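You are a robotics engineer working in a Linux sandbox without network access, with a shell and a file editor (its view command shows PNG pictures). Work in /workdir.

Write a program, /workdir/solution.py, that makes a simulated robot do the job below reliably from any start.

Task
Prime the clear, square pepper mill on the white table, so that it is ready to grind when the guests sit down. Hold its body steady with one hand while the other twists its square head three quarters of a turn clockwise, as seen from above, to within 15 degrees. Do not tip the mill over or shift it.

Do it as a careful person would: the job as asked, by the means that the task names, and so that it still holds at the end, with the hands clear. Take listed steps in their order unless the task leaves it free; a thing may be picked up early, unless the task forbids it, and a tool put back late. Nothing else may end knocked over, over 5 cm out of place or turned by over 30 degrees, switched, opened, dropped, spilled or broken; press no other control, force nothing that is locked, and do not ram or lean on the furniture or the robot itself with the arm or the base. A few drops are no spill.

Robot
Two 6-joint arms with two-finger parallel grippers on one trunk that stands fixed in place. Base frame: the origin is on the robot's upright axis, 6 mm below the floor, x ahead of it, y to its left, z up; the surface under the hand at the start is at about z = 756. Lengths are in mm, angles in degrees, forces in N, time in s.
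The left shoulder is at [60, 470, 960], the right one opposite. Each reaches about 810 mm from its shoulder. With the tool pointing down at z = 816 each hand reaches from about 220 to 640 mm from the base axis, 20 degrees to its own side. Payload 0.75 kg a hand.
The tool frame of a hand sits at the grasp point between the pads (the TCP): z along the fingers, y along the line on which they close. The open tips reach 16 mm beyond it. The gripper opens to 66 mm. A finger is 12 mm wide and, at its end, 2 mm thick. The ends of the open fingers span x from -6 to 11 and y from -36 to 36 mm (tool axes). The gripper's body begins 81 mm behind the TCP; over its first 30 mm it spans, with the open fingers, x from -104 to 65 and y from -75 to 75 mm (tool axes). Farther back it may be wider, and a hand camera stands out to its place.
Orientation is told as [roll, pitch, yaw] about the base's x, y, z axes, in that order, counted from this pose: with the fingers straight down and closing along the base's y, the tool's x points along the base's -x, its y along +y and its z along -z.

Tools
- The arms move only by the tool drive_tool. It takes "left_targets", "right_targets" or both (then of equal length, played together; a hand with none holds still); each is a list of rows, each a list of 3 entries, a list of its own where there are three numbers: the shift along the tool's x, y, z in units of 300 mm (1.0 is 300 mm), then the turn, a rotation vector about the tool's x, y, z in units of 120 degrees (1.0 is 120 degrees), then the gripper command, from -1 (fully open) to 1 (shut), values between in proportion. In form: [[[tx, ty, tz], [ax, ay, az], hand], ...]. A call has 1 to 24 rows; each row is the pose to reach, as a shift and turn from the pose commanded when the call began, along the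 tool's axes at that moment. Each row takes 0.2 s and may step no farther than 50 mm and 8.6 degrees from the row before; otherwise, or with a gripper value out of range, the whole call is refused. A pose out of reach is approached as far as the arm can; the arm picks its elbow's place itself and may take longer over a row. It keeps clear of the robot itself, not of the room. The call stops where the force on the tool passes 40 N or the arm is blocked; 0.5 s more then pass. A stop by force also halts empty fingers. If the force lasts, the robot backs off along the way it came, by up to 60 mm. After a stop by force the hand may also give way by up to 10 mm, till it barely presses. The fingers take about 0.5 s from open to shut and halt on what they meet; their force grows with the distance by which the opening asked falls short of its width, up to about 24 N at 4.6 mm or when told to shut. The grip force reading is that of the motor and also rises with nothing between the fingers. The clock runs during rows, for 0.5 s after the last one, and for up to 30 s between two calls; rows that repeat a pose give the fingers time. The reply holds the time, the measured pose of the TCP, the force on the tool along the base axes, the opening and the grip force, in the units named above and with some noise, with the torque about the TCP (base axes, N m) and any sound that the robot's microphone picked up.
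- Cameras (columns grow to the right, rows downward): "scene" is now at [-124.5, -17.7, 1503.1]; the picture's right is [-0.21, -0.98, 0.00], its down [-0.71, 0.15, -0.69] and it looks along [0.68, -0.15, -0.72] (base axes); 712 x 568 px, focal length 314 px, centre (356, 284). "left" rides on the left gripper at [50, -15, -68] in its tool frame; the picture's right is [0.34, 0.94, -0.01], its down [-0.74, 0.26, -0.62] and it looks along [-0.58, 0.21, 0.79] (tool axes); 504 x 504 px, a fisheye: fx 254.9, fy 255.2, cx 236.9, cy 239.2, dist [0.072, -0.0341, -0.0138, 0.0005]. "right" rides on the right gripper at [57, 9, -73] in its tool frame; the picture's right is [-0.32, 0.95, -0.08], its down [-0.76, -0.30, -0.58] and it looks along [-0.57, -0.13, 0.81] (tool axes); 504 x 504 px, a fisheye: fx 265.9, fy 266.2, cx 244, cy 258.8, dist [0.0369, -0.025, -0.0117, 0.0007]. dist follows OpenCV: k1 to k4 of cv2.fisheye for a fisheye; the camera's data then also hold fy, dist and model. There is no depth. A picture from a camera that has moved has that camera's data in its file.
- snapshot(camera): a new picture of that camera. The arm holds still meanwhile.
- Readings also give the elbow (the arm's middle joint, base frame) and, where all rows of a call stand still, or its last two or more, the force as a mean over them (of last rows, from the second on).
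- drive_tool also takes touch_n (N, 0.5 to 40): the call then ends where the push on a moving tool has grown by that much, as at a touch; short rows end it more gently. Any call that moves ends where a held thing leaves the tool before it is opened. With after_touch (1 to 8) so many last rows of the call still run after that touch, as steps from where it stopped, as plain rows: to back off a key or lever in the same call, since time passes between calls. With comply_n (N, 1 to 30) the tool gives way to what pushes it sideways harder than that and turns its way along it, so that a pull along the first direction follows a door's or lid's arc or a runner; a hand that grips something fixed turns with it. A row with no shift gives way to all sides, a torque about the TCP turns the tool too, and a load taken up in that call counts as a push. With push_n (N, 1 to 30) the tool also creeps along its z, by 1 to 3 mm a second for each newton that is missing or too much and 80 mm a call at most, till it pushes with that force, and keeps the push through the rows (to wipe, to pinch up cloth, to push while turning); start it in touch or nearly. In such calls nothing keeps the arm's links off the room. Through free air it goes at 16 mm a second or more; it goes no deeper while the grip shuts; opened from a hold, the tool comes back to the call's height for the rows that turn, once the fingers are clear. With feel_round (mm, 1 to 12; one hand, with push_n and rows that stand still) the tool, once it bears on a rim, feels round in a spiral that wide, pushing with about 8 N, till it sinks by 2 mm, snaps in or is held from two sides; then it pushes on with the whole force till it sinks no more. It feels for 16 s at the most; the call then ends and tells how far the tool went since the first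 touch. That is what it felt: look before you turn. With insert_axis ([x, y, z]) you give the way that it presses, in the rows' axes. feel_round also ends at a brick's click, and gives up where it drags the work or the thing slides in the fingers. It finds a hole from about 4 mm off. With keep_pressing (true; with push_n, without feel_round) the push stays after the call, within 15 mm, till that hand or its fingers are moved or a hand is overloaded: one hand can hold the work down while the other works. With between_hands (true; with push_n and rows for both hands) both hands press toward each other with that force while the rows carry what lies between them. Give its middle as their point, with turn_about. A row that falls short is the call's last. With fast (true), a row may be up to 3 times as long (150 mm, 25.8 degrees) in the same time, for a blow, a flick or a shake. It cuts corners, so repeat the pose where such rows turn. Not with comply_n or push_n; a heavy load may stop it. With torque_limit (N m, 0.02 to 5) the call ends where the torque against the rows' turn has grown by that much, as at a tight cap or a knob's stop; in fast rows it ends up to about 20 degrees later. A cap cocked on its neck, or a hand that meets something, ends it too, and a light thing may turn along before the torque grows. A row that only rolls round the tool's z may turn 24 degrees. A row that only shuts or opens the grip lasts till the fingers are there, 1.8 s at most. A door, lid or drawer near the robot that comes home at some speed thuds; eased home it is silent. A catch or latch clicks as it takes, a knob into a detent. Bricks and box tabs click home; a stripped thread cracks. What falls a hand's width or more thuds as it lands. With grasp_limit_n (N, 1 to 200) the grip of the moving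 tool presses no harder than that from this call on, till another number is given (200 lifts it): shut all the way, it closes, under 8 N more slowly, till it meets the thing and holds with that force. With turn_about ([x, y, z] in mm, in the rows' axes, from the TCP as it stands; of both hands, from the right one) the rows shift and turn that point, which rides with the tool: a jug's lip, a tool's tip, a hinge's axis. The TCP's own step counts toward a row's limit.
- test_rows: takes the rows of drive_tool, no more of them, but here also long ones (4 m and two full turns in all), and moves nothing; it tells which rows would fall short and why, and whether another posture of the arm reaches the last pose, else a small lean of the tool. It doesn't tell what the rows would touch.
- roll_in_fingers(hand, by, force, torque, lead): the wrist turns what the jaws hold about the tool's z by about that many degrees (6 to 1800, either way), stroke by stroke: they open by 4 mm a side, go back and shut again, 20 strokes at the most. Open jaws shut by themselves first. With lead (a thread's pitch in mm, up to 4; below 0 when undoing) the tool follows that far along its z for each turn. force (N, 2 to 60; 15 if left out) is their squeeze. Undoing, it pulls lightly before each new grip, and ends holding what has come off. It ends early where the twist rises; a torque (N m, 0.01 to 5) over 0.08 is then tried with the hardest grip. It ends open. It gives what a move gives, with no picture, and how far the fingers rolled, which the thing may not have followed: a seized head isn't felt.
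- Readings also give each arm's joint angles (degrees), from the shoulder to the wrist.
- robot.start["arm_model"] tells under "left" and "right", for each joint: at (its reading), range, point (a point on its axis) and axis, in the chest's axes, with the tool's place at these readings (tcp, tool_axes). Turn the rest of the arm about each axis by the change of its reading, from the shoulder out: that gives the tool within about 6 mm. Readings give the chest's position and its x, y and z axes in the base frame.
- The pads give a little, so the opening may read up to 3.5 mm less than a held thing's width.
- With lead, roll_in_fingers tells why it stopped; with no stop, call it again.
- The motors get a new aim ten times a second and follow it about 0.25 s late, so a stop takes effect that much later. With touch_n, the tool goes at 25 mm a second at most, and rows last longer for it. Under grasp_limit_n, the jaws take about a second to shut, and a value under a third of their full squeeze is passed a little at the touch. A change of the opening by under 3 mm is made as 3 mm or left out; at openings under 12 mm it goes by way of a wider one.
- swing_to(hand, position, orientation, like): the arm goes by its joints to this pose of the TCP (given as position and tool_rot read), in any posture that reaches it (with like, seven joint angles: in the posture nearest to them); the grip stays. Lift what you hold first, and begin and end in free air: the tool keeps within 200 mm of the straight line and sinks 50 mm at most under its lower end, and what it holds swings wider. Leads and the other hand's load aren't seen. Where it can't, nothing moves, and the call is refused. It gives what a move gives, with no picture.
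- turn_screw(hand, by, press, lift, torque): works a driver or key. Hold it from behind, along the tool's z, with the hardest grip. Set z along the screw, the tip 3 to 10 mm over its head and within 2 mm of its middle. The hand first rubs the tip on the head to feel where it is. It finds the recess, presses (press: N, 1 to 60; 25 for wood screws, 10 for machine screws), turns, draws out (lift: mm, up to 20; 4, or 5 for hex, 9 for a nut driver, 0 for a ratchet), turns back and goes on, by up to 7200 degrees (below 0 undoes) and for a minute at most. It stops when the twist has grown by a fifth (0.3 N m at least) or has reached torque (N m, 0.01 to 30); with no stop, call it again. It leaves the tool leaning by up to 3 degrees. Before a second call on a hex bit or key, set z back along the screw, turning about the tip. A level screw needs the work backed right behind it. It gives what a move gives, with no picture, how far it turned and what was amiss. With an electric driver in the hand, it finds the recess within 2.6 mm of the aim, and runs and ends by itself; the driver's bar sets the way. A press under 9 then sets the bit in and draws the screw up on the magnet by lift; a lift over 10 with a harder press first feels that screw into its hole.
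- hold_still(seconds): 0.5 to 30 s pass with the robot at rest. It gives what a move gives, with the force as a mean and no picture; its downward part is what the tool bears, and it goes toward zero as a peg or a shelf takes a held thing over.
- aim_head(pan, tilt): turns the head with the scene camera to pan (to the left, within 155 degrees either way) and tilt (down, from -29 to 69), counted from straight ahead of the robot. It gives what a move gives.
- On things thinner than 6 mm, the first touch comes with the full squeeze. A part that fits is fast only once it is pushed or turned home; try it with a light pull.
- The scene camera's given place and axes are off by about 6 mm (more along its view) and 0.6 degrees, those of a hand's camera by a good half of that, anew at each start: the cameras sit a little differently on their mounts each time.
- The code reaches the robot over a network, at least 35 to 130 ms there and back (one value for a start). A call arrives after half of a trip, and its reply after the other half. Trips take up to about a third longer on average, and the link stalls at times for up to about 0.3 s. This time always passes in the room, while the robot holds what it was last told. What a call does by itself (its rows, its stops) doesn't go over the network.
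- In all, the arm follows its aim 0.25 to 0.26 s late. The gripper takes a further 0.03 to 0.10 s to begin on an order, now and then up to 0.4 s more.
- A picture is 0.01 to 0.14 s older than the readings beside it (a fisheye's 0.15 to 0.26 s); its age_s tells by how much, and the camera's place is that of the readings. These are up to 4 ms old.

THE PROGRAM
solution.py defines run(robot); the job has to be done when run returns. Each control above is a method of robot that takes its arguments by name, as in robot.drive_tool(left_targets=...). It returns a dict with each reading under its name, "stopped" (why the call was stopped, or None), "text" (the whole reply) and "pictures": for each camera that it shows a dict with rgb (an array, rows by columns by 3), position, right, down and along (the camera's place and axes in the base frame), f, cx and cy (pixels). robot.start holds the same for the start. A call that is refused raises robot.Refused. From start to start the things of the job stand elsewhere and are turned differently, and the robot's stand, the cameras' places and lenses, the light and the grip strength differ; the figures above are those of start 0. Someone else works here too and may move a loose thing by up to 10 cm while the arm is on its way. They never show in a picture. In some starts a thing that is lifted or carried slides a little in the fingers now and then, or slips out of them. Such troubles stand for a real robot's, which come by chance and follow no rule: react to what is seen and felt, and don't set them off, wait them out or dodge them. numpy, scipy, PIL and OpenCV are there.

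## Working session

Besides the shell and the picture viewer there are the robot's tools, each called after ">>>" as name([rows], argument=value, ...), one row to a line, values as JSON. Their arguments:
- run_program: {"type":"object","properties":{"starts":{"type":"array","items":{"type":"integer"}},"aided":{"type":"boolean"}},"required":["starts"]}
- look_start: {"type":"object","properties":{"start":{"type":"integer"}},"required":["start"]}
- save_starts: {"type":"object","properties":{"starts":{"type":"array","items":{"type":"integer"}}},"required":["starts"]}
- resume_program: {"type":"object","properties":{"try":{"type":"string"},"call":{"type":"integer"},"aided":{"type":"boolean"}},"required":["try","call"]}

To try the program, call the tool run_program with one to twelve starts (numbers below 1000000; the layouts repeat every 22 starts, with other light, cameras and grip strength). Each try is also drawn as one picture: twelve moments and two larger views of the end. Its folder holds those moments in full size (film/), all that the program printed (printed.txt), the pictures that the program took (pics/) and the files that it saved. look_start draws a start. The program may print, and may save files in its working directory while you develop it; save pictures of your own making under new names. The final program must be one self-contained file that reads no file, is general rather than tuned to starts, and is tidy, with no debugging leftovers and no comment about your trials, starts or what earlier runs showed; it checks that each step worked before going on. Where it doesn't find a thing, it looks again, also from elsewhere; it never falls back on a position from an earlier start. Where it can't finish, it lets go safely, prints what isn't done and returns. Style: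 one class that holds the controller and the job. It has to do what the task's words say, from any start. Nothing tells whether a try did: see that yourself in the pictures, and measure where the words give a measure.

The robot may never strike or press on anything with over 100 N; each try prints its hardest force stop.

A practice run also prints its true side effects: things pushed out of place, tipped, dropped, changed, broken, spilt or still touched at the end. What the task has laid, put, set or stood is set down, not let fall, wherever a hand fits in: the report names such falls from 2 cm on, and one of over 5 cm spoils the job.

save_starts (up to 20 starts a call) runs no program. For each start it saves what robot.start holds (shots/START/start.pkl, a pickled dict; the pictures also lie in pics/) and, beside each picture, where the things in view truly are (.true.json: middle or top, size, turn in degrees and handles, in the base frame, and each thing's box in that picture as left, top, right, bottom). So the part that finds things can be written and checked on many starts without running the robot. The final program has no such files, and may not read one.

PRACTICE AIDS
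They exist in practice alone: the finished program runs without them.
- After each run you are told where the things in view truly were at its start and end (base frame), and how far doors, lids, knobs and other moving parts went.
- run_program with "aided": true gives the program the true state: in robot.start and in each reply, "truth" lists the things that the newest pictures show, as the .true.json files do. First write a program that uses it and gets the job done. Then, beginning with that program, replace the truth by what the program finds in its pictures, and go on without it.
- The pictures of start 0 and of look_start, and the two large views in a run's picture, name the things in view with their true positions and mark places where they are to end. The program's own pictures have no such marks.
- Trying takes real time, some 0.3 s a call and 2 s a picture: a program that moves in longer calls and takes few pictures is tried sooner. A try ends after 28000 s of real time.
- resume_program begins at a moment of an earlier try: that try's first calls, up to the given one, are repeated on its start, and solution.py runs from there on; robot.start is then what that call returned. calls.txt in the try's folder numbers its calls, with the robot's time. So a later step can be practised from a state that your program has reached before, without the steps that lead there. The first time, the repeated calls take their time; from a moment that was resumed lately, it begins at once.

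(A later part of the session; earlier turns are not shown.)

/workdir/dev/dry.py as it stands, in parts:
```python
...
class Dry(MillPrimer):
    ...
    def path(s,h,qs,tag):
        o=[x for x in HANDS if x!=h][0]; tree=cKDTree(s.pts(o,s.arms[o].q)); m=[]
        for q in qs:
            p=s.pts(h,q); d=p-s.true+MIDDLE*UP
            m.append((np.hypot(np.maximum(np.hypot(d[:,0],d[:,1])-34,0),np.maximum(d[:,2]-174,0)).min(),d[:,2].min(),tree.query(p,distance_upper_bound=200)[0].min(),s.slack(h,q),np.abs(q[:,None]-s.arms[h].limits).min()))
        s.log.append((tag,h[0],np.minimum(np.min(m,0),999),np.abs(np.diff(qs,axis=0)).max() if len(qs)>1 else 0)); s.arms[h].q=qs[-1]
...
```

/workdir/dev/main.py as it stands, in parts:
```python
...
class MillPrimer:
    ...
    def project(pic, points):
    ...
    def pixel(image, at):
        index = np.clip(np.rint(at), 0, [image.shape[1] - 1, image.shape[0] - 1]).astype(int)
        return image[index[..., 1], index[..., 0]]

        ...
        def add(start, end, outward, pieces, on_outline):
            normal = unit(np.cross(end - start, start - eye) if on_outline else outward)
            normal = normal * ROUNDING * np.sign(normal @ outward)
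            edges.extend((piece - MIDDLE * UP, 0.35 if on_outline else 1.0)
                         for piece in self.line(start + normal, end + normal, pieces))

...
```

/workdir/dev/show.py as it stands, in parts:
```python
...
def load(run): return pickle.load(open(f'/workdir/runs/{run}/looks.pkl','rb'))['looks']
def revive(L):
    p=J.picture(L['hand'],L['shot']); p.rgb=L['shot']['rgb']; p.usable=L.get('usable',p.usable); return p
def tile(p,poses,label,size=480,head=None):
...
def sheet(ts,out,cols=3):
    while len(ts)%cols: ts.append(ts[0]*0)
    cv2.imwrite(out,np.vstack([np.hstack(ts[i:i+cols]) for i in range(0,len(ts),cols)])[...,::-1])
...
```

View /workdir/dev/v.png

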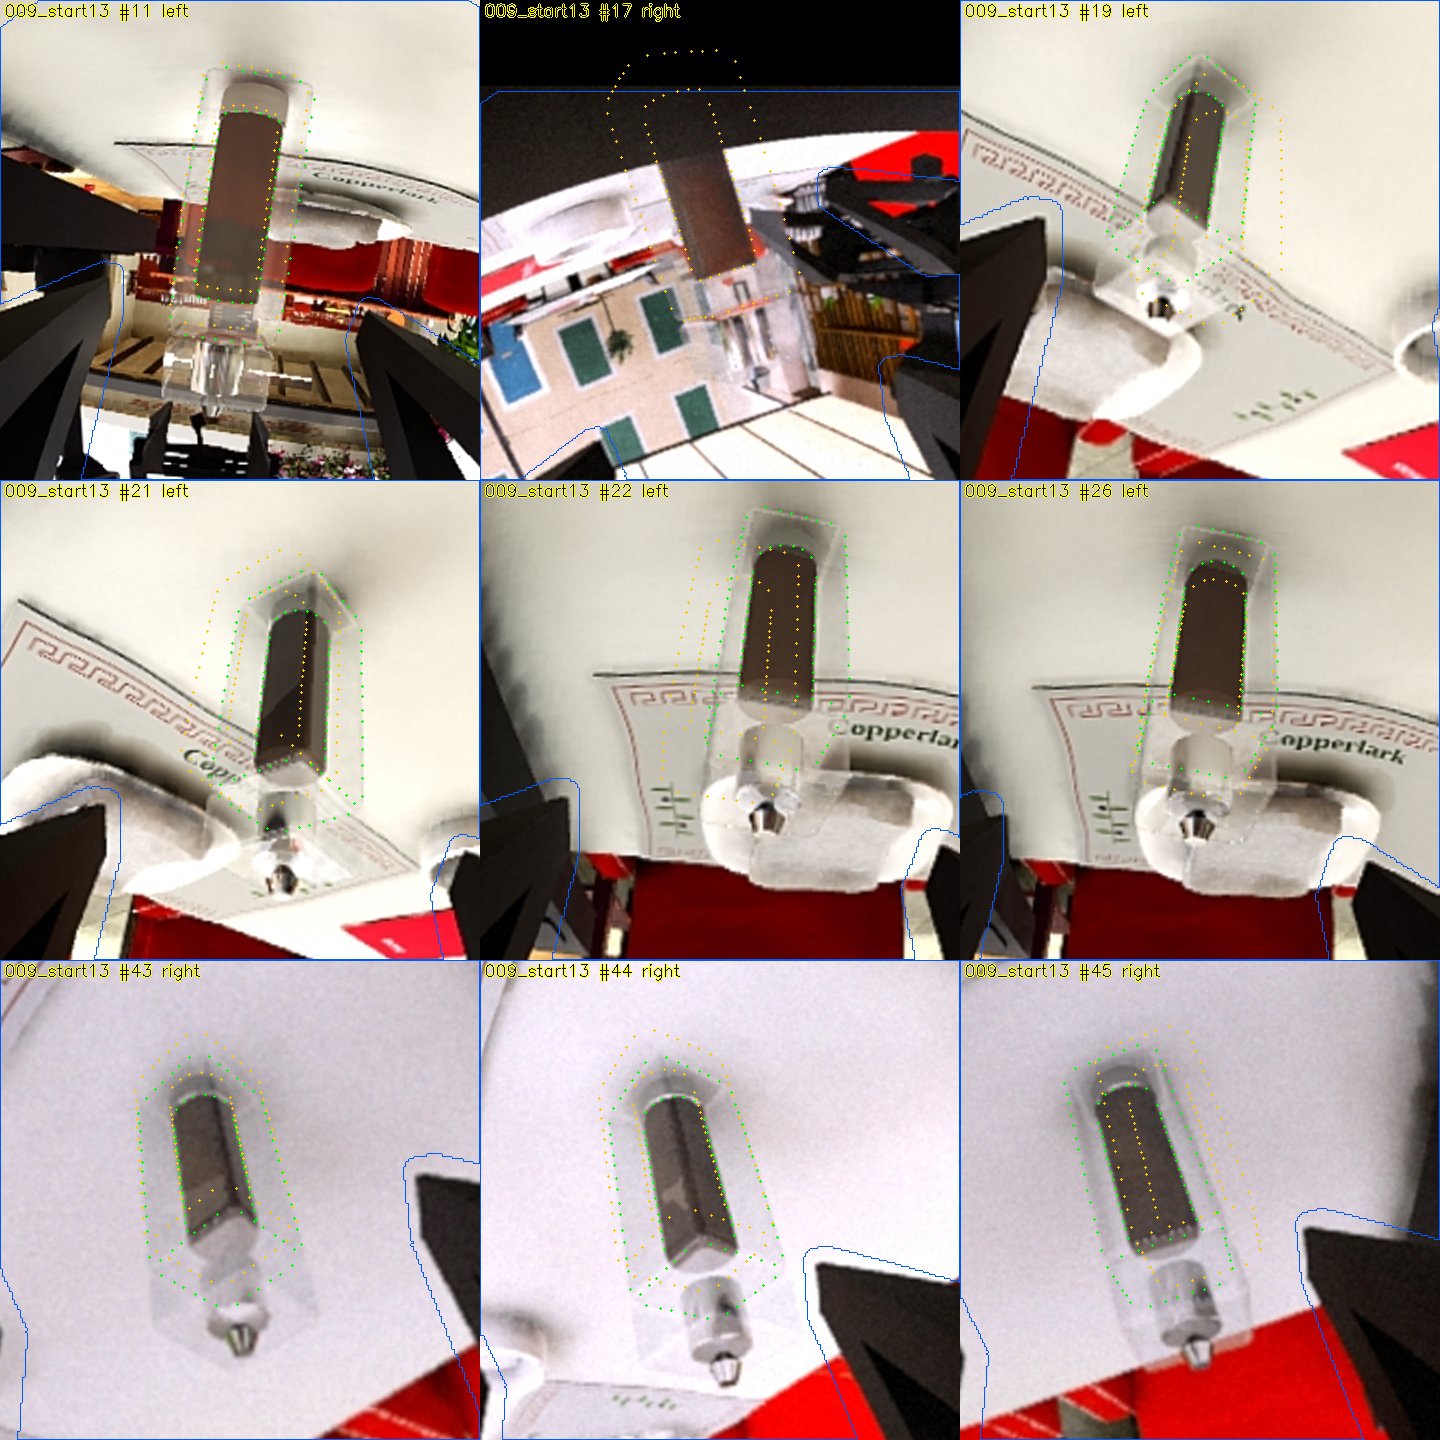

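```bash
cd /workdir && cat > /tmp/p.py <<'E'
import sys; sys.path.insert(0,'/workdir/dev')
from show import *
L=load('009_start13')
for i in (1,3,4,19,21,22,26,40,43,44,45,13,14,15):
    r=L[i]['reading']; h=L[i]['hand']; print(i,h,r['t'],r[h+'_joint angles'],r[h+'_position'],np.round(L[i]['shot']['position'],1), L[i]['shot'].get('age_s'))
for run in ('009_start13','009_start16'):
  seen=set()
  for l in load(run):
    for k,v in l['reading'].items():
        if k not in seen and not k.startswith(('left_','right_','truth')): print(run,k,':',str(v)[:300]); seen.add(k)
E
python3 /tmp/p.py; grep -n -A14 "look l #11" runs/009_start13/printed.txt | sed 's/MILL.*//' | cut -c1-150;  grep -n -A12 "look r #20" runs/009_start13/printed.txt | sed 's/MILL.*//' | cut -c1-150
```

```text
1 left 3.6 [58.9, -4.6, 0.0, 105.5, 0.1, 57.5, -0.2] [267.8, 124.1, 1021.5] [221.3 180.4 1066.7] 0.241
3 left 5.9 [69.3, 2.4, 0.0, 112.5, -26.2, 35.0, 39.9] [266.4, 67.4, 969.5] [201.1 117.6 995.0] 0.242
4 left 8.6 [42.4, 9.1, 0.0, 104.2, 32.3, 46.8, -67.1] [346.2, 103.1, 961.1] [334.9 183.2 990.7] 0.262
19 left 56.8 [59.0, -4.3, 0.0, 105.7, -0.2, 57.4, 0.2] [268.4, 124.9, 1018.2] [221.4 180.0 1063.6] 0.26
21 left 59.0 [70.6, 3.8, 0.0, 112.0, -25.5, 34.3, 38.8] [256.3, 58.2, 961.6] [193.6 110.4 988.0] 0.235
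22 left 61.8 [43.0, 9.5, 0.0, 101.7, 34.6, 49.7, -69.9] [339.3, 90.8, 973.6] [333.7 171.9 1000.8] 0.258
26 left 66.5 [42.9, 9.6, 0.0, 101.7, 35.0, 49.7, -70.2] [339.8, 90.7, 973.8] [334.2 172.1 1000.6] 0.248
40 right 140.2 [58.1, -4.3, 0.0, 106.7, -0.2, 57.9, 0.0] [270.4, -133.4, 1011.6] [222.4 -185.9 1061.3] 0.235
43 right 145.2 [58.2, -4.3, 0.0, 106.7, -0.1, 57.7, 0.0] [269.7, -131.9, 1010.8] [222.4 -185.9 1061.2] 0.242
44 right 147.4 [67.2, 1.0, 0.0, 116.9, -29.0, 34.2, 44.7] [277.0, -94.4, 954.8] [207.7 -138.9 984.4] 0.259
45 right 150.1 [37.4, 7.9, 0.0, 105.7, 33.6, 50.6, -65.4] [357.7, -135.1, 960.5] [341.6 -214.0 994.4] 0.256
13 right 34.2 [90.3, 25.9, 0.0, 140.1, 56.2, -74.4, -10.1] [217.5, -95.0, 887.0] [148.1 -129.9 847.2] 0.229
14 right 35.6 [90.3, 25.9, 0.0, 140.1, 56.2, -74.4, -10.1] [217.5, -95.0, 887.0] [148.1 -129.9 847.2] 0.231
15 right 39.0 [95.0, 29.4, 0.0, 130.2, 70.6, -74.9, -16.8] [208.0, -73.9, 884.2] [133.6 -98.0 845.0] 0.231
009_start13 stopped : None
009_start13 t : 0.0
009_start13 chest position : [0.1, -0.1, 960.1]
009_start13 chest axes : [[1.0, 0.0, 0.0], [0.0, 1.0, 0.0], [0.0, 0.0, 1.0]]
009_start13 head pan, tilt : [25.3, 60.0]
009_start13 arm_model : {'left': {'at': [60.31, 17.8, 0.0, 56.24, 0.0, 106.73, 60.21], 'range': [[-175.0, 175.0], [-104.0, 70.0], [0.0, 0.0], [2.0, 178.0], [-175.0, 175.0], [-105.0, 126.0], [-175.0, 175.0]], 'point': [[60.0, 470.0, -48.0], [60.0, 470.0, 0.0], [60.0, 470.0, 0.0], [133.5, 341.1, 267.4], [228.7, 174.0, 322.4]
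009_start13 left joints allow a turn about the tool's z of : [210.0, -140.0]
009_start13 right joints allow a turn about the tool's z of : [40.0, 0.0]
009_start13 right hand out of reach, approached as far as the arm can : row 1 (row 1: the arm would meet the robot's body; short by 11.0 mm and 5.0 degrees)
009_start16 stopped : None
009_start16 t : 0.0
009_start16 chest position : [0.0, 0.0, 959.9]
009_start16 chest axes : [[1.0, -0.0003, 0.0], [0.0003, 1.0, 0.0], [0.0, 0.0, 1.0]]
009_start16 head pan, tilt : [8.3, 45.3]
009_start16 arm_model : {'left': {'at': [59.96, 15.94, 0.0, 56.62, 0.06, 108.24, 59.91], 'range': [[-175.0, 175.0], [-104.0, 70.0], [0.0, 0.0], [2.0, 178.0], [-175.0, 175.0], [-105.0, 126.0], [-175.0, 175.0]], 'point': [[60.0, 470.0, -48.0], [60.0, 470.0, 0.0], [60.0, 470.0, 0.0], [129.9, 349.1, 272.1], [225.4, 184.0, 332.
009_start16 right joints allow a turn about the tool's z of : [130.0, -210.0]
009_start16 left joints allow a turn about the tool's z of : [220.0, -120.0]
009_start16 left hand out of reach, approached as far as the arm can : row 8 (row 8: the arm would meet the robot's body; short by 11.0 mm and 4.0 degrees)
30: look l #11 miss [  2.1   5.1   5.2   0.2  -0.5  -0.1] surprise 13 core 0.56 0.55
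31-swing r t 30.1 err [  0.4  -0.2   6.5   1.1  -0.4  -0.2] dq [ -0.1  -0.9   0.0  -0.5  -0.1   0.9] +-++-+ w 66.0 66.0 F 14 
32-swing r t 32.0 err [  0.5   0.1   1.0   0.4   0.2  -0.3] dq [ -0.0  -0.2  -0.1   0.3   0.0   0.2] ++.+-+ w 66.0 66.0 F 11 
33- look r #12 miss [  3.1  -5.5   2.5  -0.8  -0.6  -0.1] surprise 2 core 0.50 0.44
34- move r t 33.2 err [-38.2 -21.4  19.0   1.0   0.5   0.0] dq [  7.7  -5.5   6.0   7.4  -1.9   0.3] -+--+- w 66.0 66.0 F 12 
35- move r t 34.2 err [-37.6 -21.5  18.5   1.0   0.6   0.1] dq [  7.5  -5.4   6.0   7.1  -1.9   0.5] -+--+- w 66.0 66.0 F 11 
36- look r #13 miss [  2.6  -0.9  -0.7  -0.2  -0.2   0.0] surprise 5 core 0.52 0.42
37- move r t 35.6 err [-112.2  26.3  18.8   0.9   1.0 -44.8] dq [ 57.2  -5.5   6.3 106.6  -1.9 -22.2] -+--++ w 66.0 66.0 F 11 
38- look r #14 miss [  1.7  -0.3  -0.4  -0.1  -0.1   0.0] surprise 2 core 0.51 0.43
39- move r t 39.0 err [-207.9  28.1  15.1   0.4   2.6 -98.3] dq [ 70.9 -25.7  57.6 173.9  19.5 -67.9] ++---+ w 66.0 66.0 F 14 
40- look r #15 miss [  2.2  -0.1  -2.1  -0.1   0.0  -0.1] surprise 4 core 0.32 0.26
41- look l #16 miss [  0.7   4.8   1.5   0.5  -0.2   0.1] surprise 3 core 0.55 0.54
42- move l t 41.4 err [  0.0  -0.1  -0.9  -0.1  -0.0   0.2] dq [  0.0   0.1   0.1   0.4  -0.0  -0.4] ++-++. w 66.0 66.0 F 14 
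43- look r #17 LOST 0.27 0.24
44-Starting over: the right camera doesn't show the mill.
55: look r #20 miss [  4.2   7.8 -14.8  -0.6  -0.0   0.5] surprise 1 core 0.56 0.55
56-swing l t 59.0 err [  0.0   0.3   0.2   0.0   0.1   0.2] dq [ -0.0  -0.0  -0.1   0.2   0.2   0.0] +++--+ w 66.0 66.0 F  7 
57-fingers left [  0.9  -0.5  -5.0] 0.5969515
58- look l #21 miss [ 13.8   4.7   7.7  -0.1   0.2   1.1] surprise 10 core 0.52 0.48
59-swing l t 61.8 err [  0.3   0.6  -0.4   0.3  -0.4  -0.1] dq [  0.1  -0.1   0.1  -0.5  -0.2   0.1] -+-++- w 66.0 66.0 F 13 
60-fingers left [  1.3  -1.3  -4.5] 0.5040643
61- look l #22 miss [ 19.9  14.5 -11.2   0.9  -1.0  -1.9] surprise 42 core 0.58 0.59
62- look r #23 miss [  1.3   1.8  -2.8  -0.1   0.1  -0.0] surprise 0 core 0.57 0.56
63-swing r t 64.0 err [  3.0  -0.7  -5.8  -0.6  -0.2  -0.5] dq [ -0.2   0.9   0.1  -1.2  -0.2   1.1] +++--+ w 66.0 66.0 F  8 
64-fingers right [ -0.6  -0.6  -5.8] 0.5990113
65- look r #24 miss [  0.7   2.4   0.9  -0.0  -0.2  -0.1] surprise 1 core 0.56 0.52
66-swing r t 66.5 err [  6.2  -1.7  -3.4  -0.3   0.3   0.1] dq [ -0.8   1.1  -0.9   0.0   0.6  -0.6] -+-++- w 66.0 66.0 F 11 
67-fingers right [ -0.1  -0.6  -5.5] 0.56451434
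```

View /workdir/runs/009_start16/film.png

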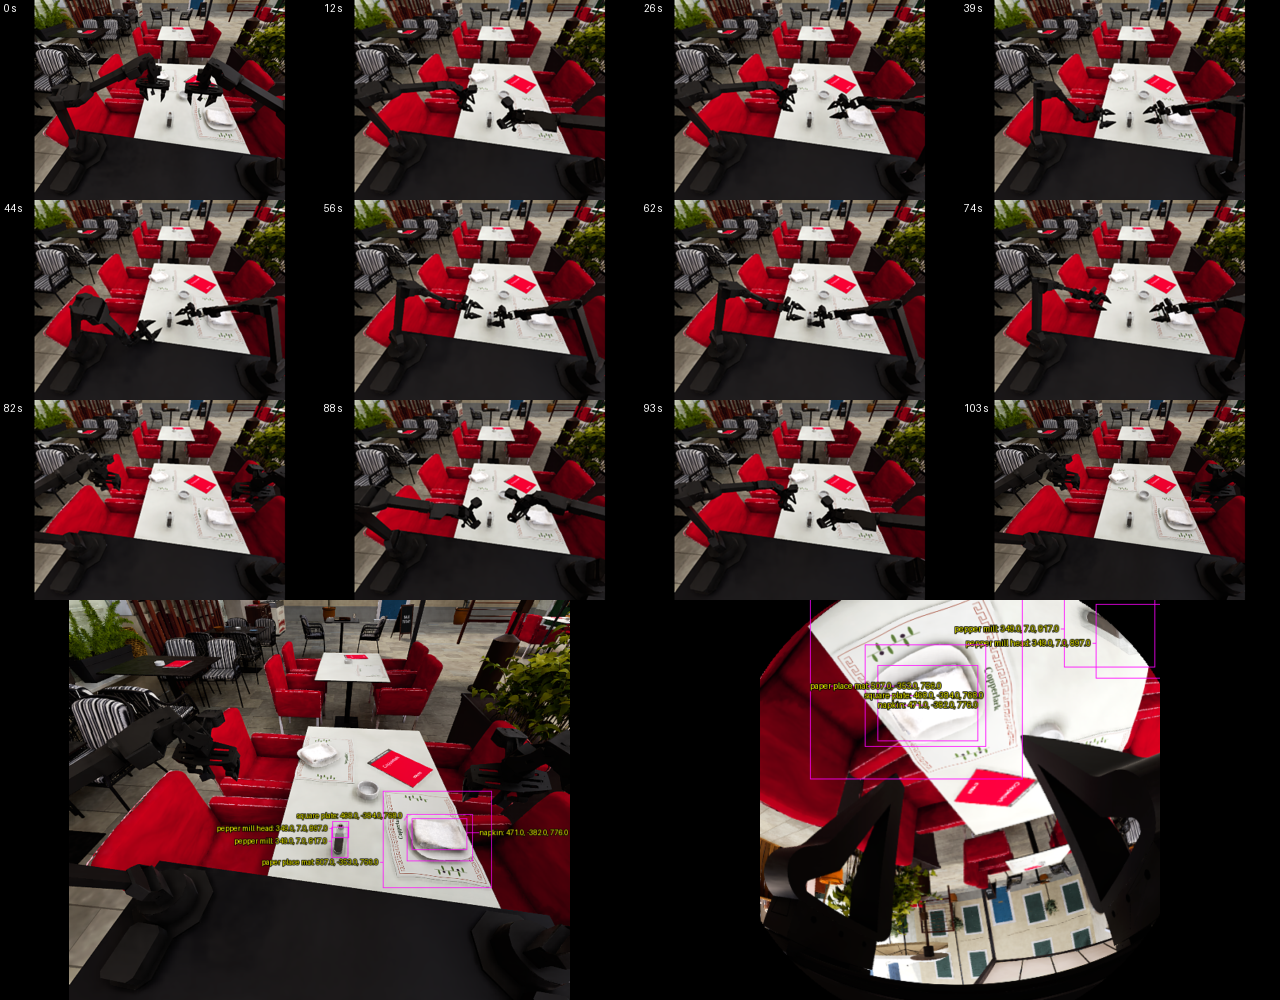

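```bash
cd /workdir && cat > /tmp/p.py <<'E'
import sys; sys.path.insert(0,'/workdir/dev')
from show import *
L=load('009_start13')
# platform edge: from the scene camera and from the right hand camera
from scipy.optimize import minimize
def score(p,x,z,ys):
    a=J.project(p,np.array([[x-4,y,z-2] for y in ys])); b=J.project(p,np.array([[x+4,y,z+2] for y in ys]))
    return (J.pixel(p.log,b)-J.pixel(p.log,a)).mean()
ps=[(revive(L[0]),np.linspace(-100,80,20)),(revive(L[17]),np.linspace(-110,-60,20))]
best=sorted([(min(score(p,x,z,ys) for p,ys in ps),x,z) for x in range(100,300,2) for z in range(740,860,2)])[-6:]
print(best)
E
python3 /tmp/p.py; python3 - <<'E'
import sys; sys.path.insert(0,'/workdir/dev')
from show import *
L=load('009_start13')
sheet([tile(revive(L[i]),(None,L[i]['pose']),str(i),700,0) for i in (21,40,3,43)],'/workdir/dev/v.png',2)
E
```

```text
[(np.float32(1.5282853), 178, 834), (np.float32(1.5412648), 174, 834), (np.float32(1.5682703), 180, 832), (np.float32(1.6323707), 178, 832), (np.float32(1.6715724), 176, 832), (np.float32(1.6737309), 180, 830)]
```

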